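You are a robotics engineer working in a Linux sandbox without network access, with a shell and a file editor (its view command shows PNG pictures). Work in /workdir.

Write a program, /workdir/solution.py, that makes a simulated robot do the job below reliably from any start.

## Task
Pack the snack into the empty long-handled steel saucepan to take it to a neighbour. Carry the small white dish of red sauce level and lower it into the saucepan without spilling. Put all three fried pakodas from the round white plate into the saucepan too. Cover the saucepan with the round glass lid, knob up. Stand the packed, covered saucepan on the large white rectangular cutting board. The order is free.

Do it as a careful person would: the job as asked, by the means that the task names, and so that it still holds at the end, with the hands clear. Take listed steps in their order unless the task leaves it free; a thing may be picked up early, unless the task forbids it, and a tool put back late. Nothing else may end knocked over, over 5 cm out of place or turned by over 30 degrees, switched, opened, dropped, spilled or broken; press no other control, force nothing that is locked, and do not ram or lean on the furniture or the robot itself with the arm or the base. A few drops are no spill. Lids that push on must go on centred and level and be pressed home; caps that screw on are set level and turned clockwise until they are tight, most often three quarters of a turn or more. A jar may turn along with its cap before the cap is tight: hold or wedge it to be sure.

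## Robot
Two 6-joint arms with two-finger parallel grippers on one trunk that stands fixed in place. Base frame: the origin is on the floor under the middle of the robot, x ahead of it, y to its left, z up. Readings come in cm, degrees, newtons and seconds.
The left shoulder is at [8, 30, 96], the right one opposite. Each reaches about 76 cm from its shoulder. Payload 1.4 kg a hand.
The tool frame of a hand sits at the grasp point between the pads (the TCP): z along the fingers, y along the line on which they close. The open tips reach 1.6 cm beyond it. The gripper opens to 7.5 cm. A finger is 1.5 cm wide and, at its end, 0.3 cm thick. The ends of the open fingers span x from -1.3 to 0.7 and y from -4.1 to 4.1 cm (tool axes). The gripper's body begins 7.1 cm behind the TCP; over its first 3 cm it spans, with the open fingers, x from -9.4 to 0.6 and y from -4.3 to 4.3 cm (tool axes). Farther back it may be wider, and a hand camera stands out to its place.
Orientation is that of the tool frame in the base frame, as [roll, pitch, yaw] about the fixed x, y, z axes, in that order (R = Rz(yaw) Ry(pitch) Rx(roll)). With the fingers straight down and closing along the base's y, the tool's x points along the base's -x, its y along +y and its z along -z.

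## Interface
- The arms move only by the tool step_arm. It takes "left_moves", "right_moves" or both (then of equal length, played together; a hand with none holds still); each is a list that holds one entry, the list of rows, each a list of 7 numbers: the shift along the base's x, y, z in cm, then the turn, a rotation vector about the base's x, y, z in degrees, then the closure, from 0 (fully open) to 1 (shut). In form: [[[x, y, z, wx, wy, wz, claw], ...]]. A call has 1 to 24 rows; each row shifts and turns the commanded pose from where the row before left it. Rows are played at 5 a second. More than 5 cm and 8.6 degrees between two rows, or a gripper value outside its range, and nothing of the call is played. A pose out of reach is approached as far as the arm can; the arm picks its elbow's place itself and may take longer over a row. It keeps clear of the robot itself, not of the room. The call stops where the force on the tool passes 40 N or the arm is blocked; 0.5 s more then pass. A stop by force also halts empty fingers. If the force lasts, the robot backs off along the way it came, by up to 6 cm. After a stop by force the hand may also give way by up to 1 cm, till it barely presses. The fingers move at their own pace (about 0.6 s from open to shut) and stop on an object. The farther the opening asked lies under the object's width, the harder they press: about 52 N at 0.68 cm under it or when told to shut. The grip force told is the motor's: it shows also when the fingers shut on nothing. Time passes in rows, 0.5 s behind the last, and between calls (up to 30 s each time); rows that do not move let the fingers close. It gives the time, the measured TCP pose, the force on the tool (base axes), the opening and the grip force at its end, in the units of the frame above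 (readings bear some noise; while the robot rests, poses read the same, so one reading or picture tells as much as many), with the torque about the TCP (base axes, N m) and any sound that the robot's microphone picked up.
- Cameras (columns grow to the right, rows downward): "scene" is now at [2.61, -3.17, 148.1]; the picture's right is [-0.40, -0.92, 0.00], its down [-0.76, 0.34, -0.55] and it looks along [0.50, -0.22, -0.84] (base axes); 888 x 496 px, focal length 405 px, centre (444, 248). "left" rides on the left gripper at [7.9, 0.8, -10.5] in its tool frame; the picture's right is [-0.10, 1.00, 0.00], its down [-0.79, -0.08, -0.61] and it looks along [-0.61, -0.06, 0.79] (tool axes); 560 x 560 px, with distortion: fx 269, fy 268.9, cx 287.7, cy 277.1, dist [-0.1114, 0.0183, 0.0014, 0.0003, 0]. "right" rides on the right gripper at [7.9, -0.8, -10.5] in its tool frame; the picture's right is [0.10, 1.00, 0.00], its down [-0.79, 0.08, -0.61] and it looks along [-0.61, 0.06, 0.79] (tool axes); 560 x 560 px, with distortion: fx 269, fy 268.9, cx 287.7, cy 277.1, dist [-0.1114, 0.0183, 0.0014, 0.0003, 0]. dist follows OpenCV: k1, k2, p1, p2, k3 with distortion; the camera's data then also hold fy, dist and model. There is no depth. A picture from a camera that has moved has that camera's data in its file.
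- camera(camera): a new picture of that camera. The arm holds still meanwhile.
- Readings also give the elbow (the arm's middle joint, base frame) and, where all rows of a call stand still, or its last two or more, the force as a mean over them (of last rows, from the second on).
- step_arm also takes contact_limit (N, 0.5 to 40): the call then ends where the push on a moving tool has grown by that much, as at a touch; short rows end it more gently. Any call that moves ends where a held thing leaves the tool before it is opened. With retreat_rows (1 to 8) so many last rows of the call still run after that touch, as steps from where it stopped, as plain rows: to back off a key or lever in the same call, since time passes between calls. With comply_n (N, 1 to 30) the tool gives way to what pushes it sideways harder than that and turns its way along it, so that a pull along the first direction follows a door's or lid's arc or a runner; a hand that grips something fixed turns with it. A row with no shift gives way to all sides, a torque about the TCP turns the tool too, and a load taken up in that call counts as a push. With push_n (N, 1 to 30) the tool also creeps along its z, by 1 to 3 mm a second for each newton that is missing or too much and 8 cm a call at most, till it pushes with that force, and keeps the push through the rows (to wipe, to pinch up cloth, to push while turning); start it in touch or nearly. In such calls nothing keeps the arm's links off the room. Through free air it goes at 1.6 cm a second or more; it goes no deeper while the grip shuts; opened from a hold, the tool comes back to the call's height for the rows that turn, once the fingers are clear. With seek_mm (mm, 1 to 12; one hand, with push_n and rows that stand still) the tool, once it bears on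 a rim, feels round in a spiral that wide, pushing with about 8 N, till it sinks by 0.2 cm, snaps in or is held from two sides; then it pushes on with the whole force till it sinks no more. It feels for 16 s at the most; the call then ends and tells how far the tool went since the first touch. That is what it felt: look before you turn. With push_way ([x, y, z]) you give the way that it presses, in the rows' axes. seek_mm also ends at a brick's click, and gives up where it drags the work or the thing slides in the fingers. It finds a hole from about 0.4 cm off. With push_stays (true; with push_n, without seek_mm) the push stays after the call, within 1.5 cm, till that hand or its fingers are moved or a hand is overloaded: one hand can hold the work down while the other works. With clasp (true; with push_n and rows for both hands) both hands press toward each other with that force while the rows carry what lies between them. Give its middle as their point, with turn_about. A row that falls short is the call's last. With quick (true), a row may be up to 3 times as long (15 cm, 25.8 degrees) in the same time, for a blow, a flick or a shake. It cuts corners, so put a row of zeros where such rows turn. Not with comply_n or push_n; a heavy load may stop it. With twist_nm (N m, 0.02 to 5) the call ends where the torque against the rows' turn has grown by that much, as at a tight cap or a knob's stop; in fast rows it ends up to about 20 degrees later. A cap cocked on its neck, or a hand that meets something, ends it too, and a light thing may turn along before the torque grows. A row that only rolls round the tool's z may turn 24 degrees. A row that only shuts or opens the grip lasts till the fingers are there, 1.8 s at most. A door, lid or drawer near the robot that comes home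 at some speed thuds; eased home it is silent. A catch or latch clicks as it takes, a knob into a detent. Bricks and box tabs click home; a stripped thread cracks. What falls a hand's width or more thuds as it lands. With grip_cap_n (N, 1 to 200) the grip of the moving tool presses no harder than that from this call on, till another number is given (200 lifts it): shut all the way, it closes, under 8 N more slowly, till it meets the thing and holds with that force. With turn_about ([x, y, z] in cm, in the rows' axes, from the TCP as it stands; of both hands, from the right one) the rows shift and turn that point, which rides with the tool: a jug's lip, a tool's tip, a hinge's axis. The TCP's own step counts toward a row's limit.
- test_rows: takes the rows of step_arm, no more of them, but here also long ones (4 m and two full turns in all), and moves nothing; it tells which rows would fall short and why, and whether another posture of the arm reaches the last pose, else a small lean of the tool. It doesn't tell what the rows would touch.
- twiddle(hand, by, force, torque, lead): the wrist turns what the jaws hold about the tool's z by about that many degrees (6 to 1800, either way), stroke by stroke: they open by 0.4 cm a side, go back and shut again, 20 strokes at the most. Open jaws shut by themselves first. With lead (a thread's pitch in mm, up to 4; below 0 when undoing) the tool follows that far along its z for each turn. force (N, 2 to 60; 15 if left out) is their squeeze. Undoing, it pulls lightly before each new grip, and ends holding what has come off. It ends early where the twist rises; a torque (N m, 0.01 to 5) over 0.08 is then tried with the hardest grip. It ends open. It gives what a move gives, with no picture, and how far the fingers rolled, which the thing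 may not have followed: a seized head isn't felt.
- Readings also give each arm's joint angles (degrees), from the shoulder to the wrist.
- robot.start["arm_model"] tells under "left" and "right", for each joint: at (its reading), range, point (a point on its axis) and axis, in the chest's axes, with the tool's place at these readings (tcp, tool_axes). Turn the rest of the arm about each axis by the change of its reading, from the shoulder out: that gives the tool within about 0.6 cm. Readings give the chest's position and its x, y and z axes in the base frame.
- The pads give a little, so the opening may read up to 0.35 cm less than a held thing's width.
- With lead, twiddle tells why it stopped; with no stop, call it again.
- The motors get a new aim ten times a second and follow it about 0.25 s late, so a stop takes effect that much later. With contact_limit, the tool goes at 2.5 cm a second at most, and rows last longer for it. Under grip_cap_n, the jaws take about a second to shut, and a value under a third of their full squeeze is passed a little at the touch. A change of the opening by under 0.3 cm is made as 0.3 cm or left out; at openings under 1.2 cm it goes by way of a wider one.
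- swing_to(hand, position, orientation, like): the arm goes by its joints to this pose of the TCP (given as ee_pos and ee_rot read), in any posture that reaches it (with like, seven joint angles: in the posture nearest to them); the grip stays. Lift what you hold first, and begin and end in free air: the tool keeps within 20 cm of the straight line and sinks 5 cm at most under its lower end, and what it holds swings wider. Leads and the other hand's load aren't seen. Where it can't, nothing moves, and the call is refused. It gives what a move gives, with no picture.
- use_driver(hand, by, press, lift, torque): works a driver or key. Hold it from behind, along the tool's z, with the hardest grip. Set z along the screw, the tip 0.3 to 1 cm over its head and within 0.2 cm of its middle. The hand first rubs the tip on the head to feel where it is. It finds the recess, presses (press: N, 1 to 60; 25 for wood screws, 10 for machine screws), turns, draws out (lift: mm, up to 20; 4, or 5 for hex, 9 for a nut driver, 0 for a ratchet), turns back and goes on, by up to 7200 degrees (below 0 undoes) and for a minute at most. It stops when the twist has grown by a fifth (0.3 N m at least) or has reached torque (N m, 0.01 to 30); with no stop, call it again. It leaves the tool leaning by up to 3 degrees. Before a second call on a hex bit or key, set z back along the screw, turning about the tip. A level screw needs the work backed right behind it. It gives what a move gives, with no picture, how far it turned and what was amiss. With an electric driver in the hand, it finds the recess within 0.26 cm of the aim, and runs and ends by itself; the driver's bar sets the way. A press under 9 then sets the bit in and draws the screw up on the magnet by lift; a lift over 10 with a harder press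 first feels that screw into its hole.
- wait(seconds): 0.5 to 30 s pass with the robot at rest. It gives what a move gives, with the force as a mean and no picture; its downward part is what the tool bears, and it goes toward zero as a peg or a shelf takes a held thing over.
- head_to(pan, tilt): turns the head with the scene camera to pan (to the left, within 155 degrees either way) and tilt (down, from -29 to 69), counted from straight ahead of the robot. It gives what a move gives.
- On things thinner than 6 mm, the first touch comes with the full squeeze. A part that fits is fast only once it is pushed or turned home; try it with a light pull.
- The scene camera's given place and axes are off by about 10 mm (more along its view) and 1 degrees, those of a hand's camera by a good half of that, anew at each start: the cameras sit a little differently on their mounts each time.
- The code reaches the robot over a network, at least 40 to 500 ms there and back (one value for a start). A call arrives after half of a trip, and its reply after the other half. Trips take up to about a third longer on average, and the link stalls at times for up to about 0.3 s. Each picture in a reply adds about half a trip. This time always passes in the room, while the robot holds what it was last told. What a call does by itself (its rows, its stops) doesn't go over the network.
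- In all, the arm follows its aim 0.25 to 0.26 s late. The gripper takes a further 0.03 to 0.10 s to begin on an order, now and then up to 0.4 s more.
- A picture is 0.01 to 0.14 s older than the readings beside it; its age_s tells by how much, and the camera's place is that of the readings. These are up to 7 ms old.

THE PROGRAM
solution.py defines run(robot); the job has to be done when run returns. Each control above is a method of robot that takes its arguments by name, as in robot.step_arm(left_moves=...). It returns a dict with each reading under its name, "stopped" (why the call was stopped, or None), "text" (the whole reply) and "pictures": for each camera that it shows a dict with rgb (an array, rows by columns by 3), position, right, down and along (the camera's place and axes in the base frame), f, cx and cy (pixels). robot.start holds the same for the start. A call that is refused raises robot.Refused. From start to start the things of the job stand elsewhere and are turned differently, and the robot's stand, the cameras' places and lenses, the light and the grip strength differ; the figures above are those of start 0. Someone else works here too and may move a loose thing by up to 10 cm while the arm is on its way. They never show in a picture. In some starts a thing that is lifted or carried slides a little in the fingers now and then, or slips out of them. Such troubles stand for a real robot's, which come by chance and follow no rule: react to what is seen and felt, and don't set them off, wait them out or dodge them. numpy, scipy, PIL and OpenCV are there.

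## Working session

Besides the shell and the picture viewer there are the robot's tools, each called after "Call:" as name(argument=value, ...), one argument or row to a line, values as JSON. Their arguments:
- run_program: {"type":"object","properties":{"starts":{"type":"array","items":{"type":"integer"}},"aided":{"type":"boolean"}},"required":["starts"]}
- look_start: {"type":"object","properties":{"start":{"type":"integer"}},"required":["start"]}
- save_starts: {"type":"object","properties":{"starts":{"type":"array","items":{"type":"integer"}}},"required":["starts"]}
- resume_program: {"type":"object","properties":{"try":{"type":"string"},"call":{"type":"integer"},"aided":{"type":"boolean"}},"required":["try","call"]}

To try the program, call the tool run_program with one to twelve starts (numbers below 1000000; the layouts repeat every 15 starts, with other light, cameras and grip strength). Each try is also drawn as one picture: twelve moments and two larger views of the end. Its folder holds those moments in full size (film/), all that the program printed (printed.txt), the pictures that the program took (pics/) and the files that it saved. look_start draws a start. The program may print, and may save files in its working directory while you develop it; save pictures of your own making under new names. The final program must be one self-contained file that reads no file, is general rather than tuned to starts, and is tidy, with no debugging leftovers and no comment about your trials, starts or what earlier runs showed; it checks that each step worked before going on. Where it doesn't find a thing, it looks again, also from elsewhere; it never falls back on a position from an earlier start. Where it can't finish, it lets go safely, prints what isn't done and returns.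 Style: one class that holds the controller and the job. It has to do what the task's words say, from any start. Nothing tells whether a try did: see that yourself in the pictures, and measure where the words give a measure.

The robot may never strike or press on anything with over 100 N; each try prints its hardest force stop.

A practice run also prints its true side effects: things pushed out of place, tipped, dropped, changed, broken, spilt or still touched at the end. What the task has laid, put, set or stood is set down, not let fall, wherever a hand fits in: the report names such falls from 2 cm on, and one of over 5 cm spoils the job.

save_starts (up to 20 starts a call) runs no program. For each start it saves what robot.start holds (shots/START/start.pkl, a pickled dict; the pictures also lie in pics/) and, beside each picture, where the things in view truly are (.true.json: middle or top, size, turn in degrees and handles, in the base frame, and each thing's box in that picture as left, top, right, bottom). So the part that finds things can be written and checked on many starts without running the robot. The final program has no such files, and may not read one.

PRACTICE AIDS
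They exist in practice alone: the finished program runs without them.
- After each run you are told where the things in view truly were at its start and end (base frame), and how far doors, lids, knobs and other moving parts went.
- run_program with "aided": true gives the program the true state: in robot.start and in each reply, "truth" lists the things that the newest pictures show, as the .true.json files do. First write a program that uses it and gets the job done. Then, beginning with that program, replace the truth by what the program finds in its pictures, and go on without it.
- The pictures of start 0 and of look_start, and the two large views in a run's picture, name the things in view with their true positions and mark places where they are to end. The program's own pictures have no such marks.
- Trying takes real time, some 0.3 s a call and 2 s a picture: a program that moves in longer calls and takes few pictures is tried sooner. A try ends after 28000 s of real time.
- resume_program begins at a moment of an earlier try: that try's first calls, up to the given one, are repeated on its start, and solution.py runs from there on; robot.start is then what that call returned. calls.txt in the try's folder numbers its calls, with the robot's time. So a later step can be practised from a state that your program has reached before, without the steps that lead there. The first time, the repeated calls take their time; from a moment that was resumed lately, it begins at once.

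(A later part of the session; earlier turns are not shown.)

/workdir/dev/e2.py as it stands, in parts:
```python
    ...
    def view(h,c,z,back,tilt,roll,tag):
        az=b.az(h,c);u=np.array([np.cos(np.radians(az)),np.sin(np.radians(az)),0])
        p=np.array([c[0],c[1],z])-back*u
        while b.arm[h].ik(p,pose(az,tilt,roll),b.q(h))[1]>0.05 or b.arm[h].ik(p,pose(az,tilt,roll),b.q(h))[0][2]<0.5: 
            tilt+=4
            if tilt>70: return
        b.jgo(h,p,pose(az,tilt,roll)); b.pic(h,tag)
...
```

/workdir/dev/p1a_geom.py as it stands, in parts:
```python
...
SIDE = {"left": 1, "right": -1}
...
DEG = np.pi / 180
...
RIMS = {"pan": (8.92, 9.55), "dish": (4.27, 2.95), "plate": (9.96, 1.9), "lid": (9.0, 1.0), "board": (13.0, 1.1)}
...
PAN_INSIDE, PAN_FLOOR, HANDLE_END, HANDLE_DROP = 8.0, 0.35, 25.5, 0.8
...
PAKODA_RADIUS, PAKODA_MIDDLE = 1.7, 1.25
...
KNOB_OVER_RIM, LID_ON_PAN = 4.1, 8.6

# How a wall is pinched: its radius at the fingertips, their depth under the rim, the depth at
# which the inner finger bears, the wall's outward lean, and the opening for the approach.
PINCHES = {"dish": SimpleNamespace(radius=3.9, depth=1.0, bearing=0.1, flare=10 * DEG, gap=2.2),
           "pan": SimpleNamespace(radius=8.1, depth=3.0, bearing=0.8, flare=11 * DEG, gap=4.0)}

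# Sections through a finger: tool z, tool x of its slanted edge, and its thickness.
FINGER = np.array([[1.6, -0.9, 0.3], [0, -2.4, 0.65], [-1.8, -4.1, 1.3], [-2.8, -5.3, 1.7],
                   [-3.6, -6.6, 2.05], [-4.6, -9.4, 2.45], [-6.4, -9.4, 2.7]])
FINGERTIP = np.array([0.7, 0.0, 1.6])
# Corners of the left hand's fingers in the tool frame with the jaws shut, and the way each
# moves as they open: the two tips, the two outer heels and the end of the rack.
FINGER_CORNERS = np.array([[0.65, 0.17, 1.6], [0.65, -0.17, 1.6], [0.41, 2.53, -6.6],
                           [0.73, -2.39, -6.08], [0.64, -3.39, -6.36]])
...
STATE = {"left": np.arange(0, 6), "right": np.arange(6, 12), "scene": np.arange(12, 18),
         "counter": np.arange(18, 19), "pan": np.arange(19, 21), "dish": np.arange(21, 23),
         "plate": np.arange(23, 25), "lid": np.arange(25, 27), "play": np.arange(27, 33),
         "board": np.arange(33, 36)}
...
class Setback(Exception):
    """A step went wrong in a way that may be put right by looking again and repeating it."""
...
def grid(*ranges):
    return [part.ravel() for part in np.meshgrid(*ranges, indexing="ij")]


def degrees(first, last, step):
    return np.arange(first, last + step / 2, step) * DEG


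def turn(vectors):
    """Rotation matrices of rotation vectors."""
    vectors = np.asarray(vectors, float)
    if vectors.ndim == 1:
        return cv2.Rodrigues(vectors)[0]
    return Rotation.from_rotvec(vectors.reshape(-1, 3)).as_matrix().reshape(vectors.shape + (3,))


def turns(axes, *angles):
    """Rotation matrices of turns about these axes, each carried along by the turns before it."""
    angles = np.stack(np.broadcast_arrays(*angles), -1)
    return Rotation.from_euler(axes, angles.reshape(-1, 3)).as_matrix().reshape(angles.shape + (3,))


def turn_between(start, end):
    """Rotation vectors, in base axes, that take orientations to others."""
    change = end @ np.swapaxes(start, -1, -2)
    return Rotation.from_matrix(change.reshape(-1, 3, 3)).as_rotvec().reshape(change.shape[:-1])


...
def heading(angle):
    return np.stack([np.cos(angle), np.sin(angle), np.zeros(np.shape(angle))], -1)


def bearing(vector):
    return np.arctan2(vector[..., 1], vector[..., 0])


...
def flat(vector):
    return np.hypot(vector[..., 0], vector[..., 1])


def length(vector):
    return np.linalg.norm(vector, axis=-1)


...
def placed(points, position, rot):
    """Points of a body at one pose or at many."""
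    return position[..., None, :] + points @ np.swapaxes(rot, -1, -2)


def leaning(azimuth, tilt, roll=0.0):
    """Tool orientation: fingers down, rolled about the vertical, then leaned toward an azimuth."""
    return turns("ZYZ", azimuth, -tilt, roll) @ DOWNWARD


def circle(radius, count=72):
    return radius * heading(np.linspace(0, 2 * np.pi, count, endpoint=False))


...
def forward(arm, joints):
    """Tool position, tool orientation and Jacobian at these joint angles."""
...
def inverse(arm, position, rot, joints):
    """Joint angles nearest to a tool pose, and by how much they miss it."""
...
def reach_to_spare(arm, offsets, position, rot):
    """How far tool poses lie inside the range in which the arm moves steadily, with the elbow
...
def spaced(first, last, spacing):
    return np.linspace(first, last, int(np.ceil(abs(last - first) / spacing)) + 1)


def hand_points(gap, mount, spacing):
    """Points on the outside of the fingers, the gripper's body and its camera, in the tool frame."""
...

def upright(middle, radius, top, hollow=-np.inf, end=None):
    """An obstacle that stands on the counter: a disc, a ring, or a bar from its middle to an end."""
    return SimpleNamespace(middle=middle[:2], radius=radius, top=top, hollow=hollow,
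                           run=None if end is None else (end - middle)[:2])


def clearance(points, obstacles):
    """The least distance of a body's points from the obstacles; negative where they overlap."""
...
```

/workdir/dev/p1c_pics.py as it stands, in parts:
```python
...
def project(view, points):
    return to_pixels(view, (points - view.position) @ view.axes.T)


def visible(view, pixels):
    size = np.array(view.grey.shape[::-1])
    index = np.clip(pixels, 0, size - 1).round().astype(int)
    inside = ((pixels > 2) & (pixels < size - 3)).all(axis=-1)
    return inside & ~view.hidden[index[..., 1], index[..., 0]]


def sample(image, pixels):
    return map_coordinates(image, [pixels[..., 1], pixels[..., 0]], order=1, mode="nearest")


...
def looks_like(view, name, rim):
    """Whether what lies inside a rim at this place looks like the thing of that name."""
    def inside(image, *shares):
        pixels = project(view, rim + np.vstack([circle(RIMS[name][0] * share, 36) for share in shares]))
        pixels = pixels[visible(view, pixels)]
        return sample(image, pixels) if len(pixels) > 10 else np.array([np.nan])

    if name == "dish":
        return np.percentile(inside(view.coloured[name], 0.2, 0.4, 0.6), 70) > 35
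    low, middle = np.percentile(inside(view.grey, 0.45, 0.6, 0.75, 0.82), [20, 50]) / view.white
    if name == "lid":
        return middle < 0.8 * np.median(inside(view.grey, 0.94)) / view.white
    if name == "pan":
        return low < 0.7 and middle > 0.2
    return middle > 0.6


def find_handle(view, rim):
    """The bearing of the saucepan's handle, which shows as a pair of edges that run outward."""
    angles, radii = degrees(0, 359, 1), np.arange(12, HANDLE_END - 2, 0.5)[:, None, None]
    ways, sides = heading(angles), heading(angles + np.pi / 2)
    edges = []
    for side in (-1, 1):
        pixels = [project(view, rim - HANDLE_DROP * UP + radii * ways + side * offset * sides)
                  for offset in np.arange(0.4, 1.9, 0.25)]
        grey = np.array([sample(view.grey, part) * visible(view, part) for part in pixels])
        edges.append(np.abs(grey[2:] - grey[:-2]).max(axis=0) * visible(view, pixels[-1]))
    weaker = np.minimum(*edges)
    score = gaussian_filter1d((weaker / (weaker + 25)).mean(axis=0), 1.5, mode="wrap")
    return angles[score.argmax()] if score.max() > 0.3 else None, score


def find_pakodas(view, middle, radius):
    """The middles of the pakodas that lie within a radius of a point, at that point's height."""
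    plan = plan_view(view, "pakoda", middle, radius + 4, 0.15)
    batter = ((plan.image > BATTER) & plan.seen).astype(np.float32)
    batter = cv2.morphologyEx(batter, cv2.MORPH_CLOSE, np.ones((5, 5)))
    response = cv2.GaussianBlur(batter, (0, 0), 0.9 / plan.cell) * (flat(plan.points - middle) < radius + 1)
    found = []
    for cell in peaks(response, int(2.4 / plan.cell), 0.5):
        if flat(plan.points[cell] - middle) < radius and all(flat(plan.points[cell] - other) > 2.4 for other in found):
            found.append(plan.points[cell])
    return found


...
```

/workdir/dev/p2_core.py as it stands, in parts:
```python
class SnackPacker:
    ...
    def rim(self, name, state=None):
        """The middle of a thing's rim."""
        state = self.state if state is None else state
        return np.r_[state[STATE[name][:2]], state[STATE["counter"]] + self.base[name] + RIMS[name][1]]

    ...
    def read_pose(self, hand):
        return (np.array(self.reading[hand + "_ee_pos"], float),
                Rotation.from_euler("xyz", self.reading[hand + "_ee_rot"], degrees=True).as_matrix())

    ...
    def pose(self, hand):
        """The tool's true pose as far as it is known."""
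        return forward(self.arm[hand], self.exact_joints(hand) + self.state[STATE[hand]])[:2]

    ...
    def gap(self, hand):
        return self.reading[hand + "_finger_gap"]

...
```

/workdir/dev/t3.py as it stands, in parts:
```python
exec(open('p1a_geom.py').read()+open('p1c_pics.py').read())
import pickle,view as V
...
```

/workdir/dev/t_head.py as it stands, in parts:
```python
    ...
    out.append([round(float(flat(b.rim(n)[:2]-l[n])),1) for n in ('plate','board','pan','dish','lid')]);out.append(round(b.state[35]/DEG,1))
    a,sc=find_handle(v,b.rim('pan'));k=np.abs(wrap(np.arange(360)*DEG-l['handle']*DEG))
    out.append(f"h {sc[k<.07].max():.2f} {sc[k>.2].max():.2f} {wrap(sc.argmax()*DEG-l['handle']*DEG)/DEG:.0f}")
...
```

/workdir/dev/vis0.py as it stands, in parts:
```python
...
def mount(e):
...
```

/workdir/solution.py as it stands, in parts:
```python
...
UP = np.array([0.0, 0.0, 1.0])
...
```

```bash
cd /workdir/dev; python3 - <<'E'
s=open('p1c_pics.py').read()
i=s.index('def find_handle');j=s.index('def find_pakodas')
s=s[:i]+'''def handle_scores(view, rim):
    """For each whole degree round the saucepan, how clearly a pair of edges runs outward there."""
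    angles, radii = degrees(0, 359, 1), np.linspace(11.5, HANDLE_END - 1.5, 24)[:, None, None]
    offsets = np.arange(0.4, 1.9, 0.25)[:, None, None, None]
    edges = []
    for side in (-1, 1):
        aside = offsets * heading(angles + side * np.pi / 2)
        pixels = project(view, rim - HANDLE_DROP * UP + radii * heading(angles) + aside)
        grey, seen = sample(view.grey, pixels), visible(view, pixels)
        step = (grey[2:] - grey[:-2]) * (seen[2:] & seen[:-2])
        step = np.abs(np.median(step.reshape(-1, 3, 8, 360), axis=2)).max(axis=0)
        edges.append(step / (step + 15))
    return gaussian_filter1d(np.minimum(*edges).mean(axis=0), 1.5, mode="wrap")


'''+s[j:]
s=s.replace('''        return low < 0.7 and middle > 0.2
    return middle > 0.6''','''        return low < 0.7 and middle > 0.2
    return low > 0.6''')
open('p1c_pics.py','w').write(s)
E
sed -i "s/a,sc=find_handle(v,b.rim('pan'))/sc=handle_scores(v,b.rim('pan'))/" t_head.py; OMP_NUM_THREADS=1 python3 t_head.py | sed 's/plate.*lid//' | awk '{printf "%s | ", $0; if (NR%2==0) print ""}' | sed 's/NONE\[[^]]*\]//g'
```

```text
0   [1.0, 1.0, 1.1, 1.1, 65.1] -0.3 h 0.68 0.30 0 3 4 2.4s | 1   [1.0, 1.6, 1.1, 1.2, 66.6] 1.2 h 0.73 0.36 2 3 4 2.1s | 
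2  0.60 [62.3, 3.6, 1.7, 2.6, 2.5] 0.0 h 0.79 0.36 1 0 3 2.1s | 3   [0.5, 1.0, 0.5, 0.7, 65.6] 0.7 h 0.69 0.34 1 3 4 2.3s | 
4  0.99 [1.3, 0.8, 1.1, 1.1, 0.9] 1.0 h 0.57 0.37 0 3 4 2.1s | 5   [2.6, 3.4, 2.6, 2.7, 56.9] 0.7 h 0.58 0.32 -1 3 4 2.1s | 
6   [1.1, 2.6, 1.5, 1.2, 69.3] -0.0 h 0.54 0.40 -1 3 4 2.2s | 7   [0.4, 1.2, 0.5, 0.5, 67.7] -0.8 h 0.59 0.36 -1 3 4 2.4s | 
8   [1.6, 1.8, 1.4, 1.5, 66.1] 0.5 h 0.47 0.42 -1 3 4 2.1s | 9   [1.6, 1.7, 1.2, 1.7, 56.9] -1.1 h 0.73 0.29 -1 3 4 2.1s | 
10   [1.2, 1.2, 1.2, 1.3, 71.7] -0.2 h 0.55 0.34 -1 3 4 1.9s | 11   [1.4, 1.4, 1.1, 1.3, 63.8] -0.6 h 0.78 0.33 -1 3 4 2.0s | 
12   [1.9, 1.8, 2.1, 1.9, 64.7] 0.1 h 0.66 0.31 0 3 4 1.7s | 13   [1.0, 1.3, 1.3, 1.0, 59.6] 0.0 h 0.71 0.34 0 3 4 2.2s | 
14   [1.2, 0.9, 1.1, 1.2, 56.0] 0.5 h 0.62 0.31 0 3 4 2.2s | 0  0.99 [1.1, 1.1, 1.0, 1.1, 1.0] -0.2 h 0.72 0.30 0 3 4 2.1s | 
2  0.99 [1.0, 0.7, 0.9, 0.9, 1.2] 0.8 h 0.78 0.35 1 3 4 2.1s | 5  0.86 [2.5, 3.1, 2.5, 2.6, 2.8] 0.3 h 0.55 0.35 -1 3 4 1.8s | 
7  0.97 [0.8, 0.3, 0.5, 0.7, 0.3] -0.2 h 0.55 0.39 -1 3 4 1.9s | 8  1.00 [1.4, 1.5, 1.2, 1.4, 1.3] -0.2 h 0.44 0.38 -1 3 4 1.7s | 
14  1.00 [1.1, 0.6, 1.0, 1.1, 0.6] 0.5 h 0.62 0.35 1 3 4 2.0s | 0  1.00 [1.2, 1.1, 1.0, 1.2, 1.0] -0.2 h 0.70 0.31 0 3 4 1.9s | 
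2  1.00 [1.1, 0.7, 0.9, 0.9, 1.2] 0.8 h 0.79 0.39 2 3 4 1.4s | 7  0.94 [0.6, 0.3, 0.3, 0.5, 0.3] -0.1 h 0.55 0.40 -1 3 4 1.5s | 
8  1.00 [1.3, 1.3, 1.2, 1.4, 1.2] -0.2 h 0.44 0.40 -1 3 4 1.7s | 5  0.94 [2.4, 2.9, 2.4, 2.4, 2.7] 0.2 h 0.50 0.36 -1 3 4 1.6s | 
```

```bash
cd /workdir/dev; python3 - <<'E'
g=open('p1a_geom.py').read()
i=g.index('# How a wall is pinched');j=g.index('# Sections through a finger')
g=g[:i]+'''# How a wall is pinched: its radius at the fingertips, their depth under the rim, the depth at
# which the inner finger bears, and the wall's outward lean.
PINCHES = {"dish": SimpleNamespace(radius=3.9, depth=1.0, bearing=0.1, flare=10 * DEG),
           "pan": SimpleNamespace(radius=8.1, depth=3.0, bearing=0.8, flare=11 * DEG)}
# For each grip: the opening and the height of the approach, the squeeze (N), the openings at
# which the thing counts as held, how far the jaws open to let go, and the way per row of a carry.
GRIPS = {"dish": SimpleNamespace(gap=2.2, height=2.8, force=60, widths=(0.14, 0.9), parting=1.3, pace=1.3),
         "pan": SimpleNamespace(gap=4.0, height=4.6, force=60, widths=(0.4, 1.4), parting=2.6, pace=1.3),
         "lid": SimpleNamespace(gap=7.0, height=3.0, force=60, widths=(3.3, 4.5), parting=2.8, pace=2.0),
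         "pakoda": SimpleNamespace(gap=5.4, height=3.5, force=4, widths=(1.9, 4.4), parting=0.8, pace=2.5)}

'''+g[j:]
g=g.replace('''def circle(radius''','''def carried(position, rot, start, end, angle):
    """The tool pose after what it holds has gone from one place to another, turning about the vertical."""
    spin = turns("ZYZ", angle, 0, 0)
    return end + (spin @ (position - start)[..., None])[..., 0], spin @ rot


def between(positions, rots, steps):
    """Poses along paths that run straight from key pose to key pose."""
    if steps == 1 or positions.shape[1] == 1:
        return positions, rots
    shares = np.arange(steps)[:, None] / steps
    inner = positions[:, :-1, None] + shares * np.diff(positions, axis=1)[:, :, None]
    turned = turn(shares * turn_between(rots[:, :-1], rots[:, 1:])[:, :, None]) @ rots[:, :-1, None]
    return (np.hstack([inner.reshape(len(rots), -1, 3), positions[:, -1:]]),
            np.hstack([turned.reshape(len(rots), -1, 3, 3), rots[:, -1:]]))


def circle(radius''')
g=g.replace('''def upright(middle''','''def thing_points(name, handle=0.0):
    """Points on the outside of a thing, from the middle of its rim or, for a pakoda, from its own."""
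    if name == "pakoda":
        return np.vstack([circle(PAKODA_RADIUS, 12), -PAKODA_MIDDLE * UP])
    radius, height = RIMS[name]
    points = np.vstack([circle(radius, 24), circle(2.3 if name == "dish" else 8.2, 24) - height * UP])
    if name == "pan":
        points = np.vstack([points, np.outer(spaced(11, HANDLE_END, 2), heading(handle)) - 1.5 * UP])
    return points


def upright(middle''')
open('p1a_geom.py','w').write(g)
E
cat > p3_move.py <<'E'
    # ------------------------------------------------------------------------ planning

    def obstacles(self, *left_out):
        """All that the hands must keep clear of, but for the things that are named or held."""
        pan, plate, lid, board = (self.rim(name) for name in ("pan", "plate", "lid", "board"))
        deep, wide = self.board_axes()
        things = {
            "counter": [upright(np.zeros(3), 300, self.counter)],
            "robot": [upright(np.array([0, -28, 0]), 12, 150, end=np.array([0, 28, 0]))],
            "clutter": [upright(board + 40 * deep - 90 * wide, 30, self.counter + 8.5, end=board + 40 * deep + 90 * wide)],
            "board": [upright(board - 15 * wide + part * deep, 5, board[2], end=board + 15 * wide + part * deep)
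                      for part in (-8.2, 0, 8.2)],
            "plate": [upright(plate, RIMS["plate"][0], plate[2], hollow=8.0)],
            "dish": [upright(self.rim("dish"), RIMS["dish"][0], self.rim("dish")[2])],
            "lid": [upright(lid, RIMS["lid"][0], lid[2] + 1), upright(lid, 6, lid[2] + 2.4)],
            "knob": [upright(lid, 2, lid[2] + KNOB_OVER_RIM + 0.7)],
            "pan": [upright(pan, RIMS["pan"][0], pan[2], hollow=PAN_INSIDE)],
            "handle": [upright(pan + 10.5 * heading(self.handle), 1.4, pan[2], end=pan + HANDLE_END * heading(self.handle))],
            "pakoda": [upright(place, PAKODA_RADIUS, place[2] + PAKODA_MIDDLE) for place in self.loose + self.packed]}
        if self.held:
            left_out += {"pan": ("pan", "handle", "pakoda") + ("dish",) * self.in_pan(self.rim("dish")),
                         "lid": ("lid", "knob"), "dish": ("dish",), "pakoda": ()}[self.held.name]
        return [thing for name, parts in things.items() if name not in left_out for thing in parts]

    def spare(self, hand, positions, rots):
        return reach_to_spare(self.arm[hand], self.state[STATE[hand]], positions, rots)

    def rate(self, hand, keys, liking, body, obstacles, wanted, least=0.0):
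        """Scores of many paths through key poses: the liking for each, less what it lacks in reach
        and in wanted clearance. The body is one set of points in the tool frame, or one for each
        path. A path that is out of reach, too tight or not among the better ones scores -inf."""
        positions = np.stack([np.broadcast_to(position, (len(liking), 3)) for position, _ in keys], 1)
        rots = np.stack([np.broadcast_to(rot, (len(liking), 3, 3)) for _, rot in keys], 1)

        def strain(spare):
            return np.where(spare > -1.3, 1.5 * np.maximum(0.8 - spare, 0) ** 2, np.inf)

        scores = liking - strain(self.spare(hand, positions, rots).min(axis=1))
        for count, steps in ((5000, 1), (400, 5)):
            best = np.argsort(-scores)[:min(count, np.isfinite(scores).sum())]
            scores = np.full(len(liking), -np.inf)
            for first in range(0, len(best), 100):
                part = best[first:first + 100]
                poses = between(positions[part], rots[part], steps)
                room = clearance(placed(body(part)[:, None] if callable(body) else body, *poses), obstacles)
                lack = np.maximum(wanted - room, 0) ** 2
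                score = liking[part] - 4 * lack.mean(axis=1) - 4 * lack.max(axis=1)
                score -= strain(self.spare(hand, *poses).min(axis=1))
                scores[part] = np.where(room.min(axis=1) > least, score, -np.inf)
        return scores

    def body(self, hand, gap, spacing=2.0):
        points = hand_points(gap, self.mount[hand], spacing)
        return np.vstack([points, self.held.points]) if self.held else points

    def radial(self, hand, point):
        return bearing(point - self.arm[hand].points[0])

    def distance(self, hand, point):
        return flat(point - self.arm[hand].points[1])

    # ------------------------------------------------------------------------ moving

    def play(self, rows, **options):
        """Play each hand's rows together; tell why they were stopped, if they were."""
        count = max(len(part) for part in rows.values())
        rows = {hand: [[*map(float, row), self.claw[hand]] for row in list(part) + [np.zeros(6)] * (count - len(part))]
                for hand, part in rows.items()}
        for first in range(0, count, 24):
            moves = {hand + "_moves": [part[first:first + 24]] for hand, part in rows.items()}
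            self.reading = self.robot.step_arm(**moves, **options)
            self.check_hold()
            if self.reading["stopped"]:
                break
        return self.reading["stopped"]

    def check_hold(self):
        if self.held and self.gap(self.held.hand) < GRIPS[self.held.name].widths[0]:
            name, self.held = self.held.name, None
            raise Setback(f"the {name} slipped out of the fingers")

    def as_read(self, hand, position, rot):
        """The pose that the arm reads when the tool truly is at a pose."""
        arm, offsets = self.arm[hand], self.state[STATE[hand]]
        seed = np.array([arm.axes[0, 2] * self.radial(hand, position), 0.4, 1.2, 0.8, np.pi / 2, 0.0])
        joints, miss = inverse(SimpleNamespace(**{**vars(arm), "at": arm.at - offsets}), position, rot, seed)
        if miss > 1.5:
            raise Setback(f"the {hand} hand can't reach {np.round(position).tolist()}")
        return forward(arm, joints)[:2]

    def rows_through(self, hand, keys, pace):
        """Rows that take the tool straight from pose to pose, easing off at each."""
        rows, (here, now) = [], self.read_pose(hand)
        for there, then in (self.as_read(hand, *key) for key in keys):
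            way = np.r_[there - here, turn_between(now, then) / DEG]
            count = max(length(way[:3]) / pace, length(way[3:]) / min(3.5 * pace, 8.0))
            speeds = np.ones(1) if count < 0.7 else np.r_[0.4, np.ones(int(np.ceil(count - 0.8))), 0.4]
            if count > 0.02:
                rows += list(np.outer(speeds / speeds.sum(), way))
            here, now = there, then
        return rows + [np.zeros(6)]

    def move(self, hand, position, rot, pace=1.5, within=0.3, **options):
        """Move the tool straight to a pose and correct what the soft joints leave over.
        Gives the distance by which it stays short."""
        stops = 0
        for _ in range(4):
            stops += bool(self.play({hand: self.rows_through(hand, [(position, rot)], pace)}, **options))
            tcp, tool = self.pose(hand)
            if stops > 1 or max(length(position - tcp), 0.2 * length(turn_between(tool, rot)) / DEG) < within:
                break
        return length(position - tcp)

    def travel(self, hand, position, rot):
        """Take the tool to a pose through free air: up and back, across, then out and down."""
        here, now = self.pose(hand)
        level = self.held is not None
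        rises, backs = [0, 2.5, 5, 8, 11, 14], [0, 3, 7]
        up, back, end_up, end_back, flip = grid(rises, backs, rises, backs, [0] if level else [0, 1])
        first = here + np.outer(up, UP) - np.outer(back, heading(self.radial(hand, here)))
        last = position + np.outer(end_up, UP) - np.outer(end_back, heading(self.radial(hand, position)))
        halfway = turn(turn_between(now, rot) / 2) @ now @ turns("ZYZ", flip * np.pi, 0, 0)
        keys = [(here, now), (first, now), ((first + last) / 2, halfway), (last, rot), (position, rot)]
        way = length(first - here) + length(last - first) + length(position - last)
        body, obstacles = self.body(hand, max(self.gap(hand), 7.5 * (1 - self.claw[hand]))), self.obstacles()
        least = min(clearance(placed(body, here, now), obstacles), 0.2) - 0.2
        liking = -0.04 * way - 3 * flip - 0.1 * (up + end_up) * level - 0.1 * ((up + back > 0) + (end_up + end_back > 0))
        scores = self.rate(hand, keys[1:], liking, body, obstacles, 2.5, least, start=keys[0])
        best = scores.argmax()
        if np.isinf(scores[best]):
            raise Setback(f"the {hand} hand has no free way")
        keys = [(first[best], now)] + [((first + last)[best] / 2, halfway[best])] * flip[best] + [(last[best], rot), (position, rot)]
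        stopped = self.play({hand: self.rows_through(hand, keys, GRIPS[self.held.name].pace if level else 4.0)})
        if stopped:
            raise Setback(f"the {hand} hand was stopped on its way: {stopped}")

    def move_both(self, poses):
        return self.play({hand: self.rows_through(hand, [pose], 4.0) for hand, pose in poses.items()})

    def set_gap(self, hand, gap, force=200):
        """Open or close the jaws to a width, pressing no harder than a force."""
        self.claw[hand] = float(np.clip(1 - gap / 7.5, 0, 1))
        self.play({hand: [np.zeros(6)] * 3}, grip_cap_n=force)

    def park_pose(self, hand):
        side = SIDE[hand]
        return np.array([20.0, side * 54.0, self.counter + 19]), leaning(side * 55 * DEG, 30 * DEG)

    def park(self, *hands):
        for hand in hands:
            if length(self.pose(hand)[0] - self.park_pose(hand)[0]) > 5:
                self.travel(hand, *self.park_pose(hand))

E
python3 - <<'E'
s=open('/workdir/dev/p3_move.py').read()
s=s.replace("scores = self.rate(hand, keys[1:], liking, body, obstacles, 2.5, least, start=keys[0])","scores = self.rate(hand, keys, liking, body, obstacles, 2.5, least, overreach=min(self.spare(hand, here, now), -1) - 0.3)")
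s=s.replace("wanted, least=0.0):","wanted, least=0.0, overreach=-1.3):").replace("spare > -1.3,","spare > overreach,")
open('/workdir/dev/p3_move.py','w').write(s)
E
```

```text
(no output)
```

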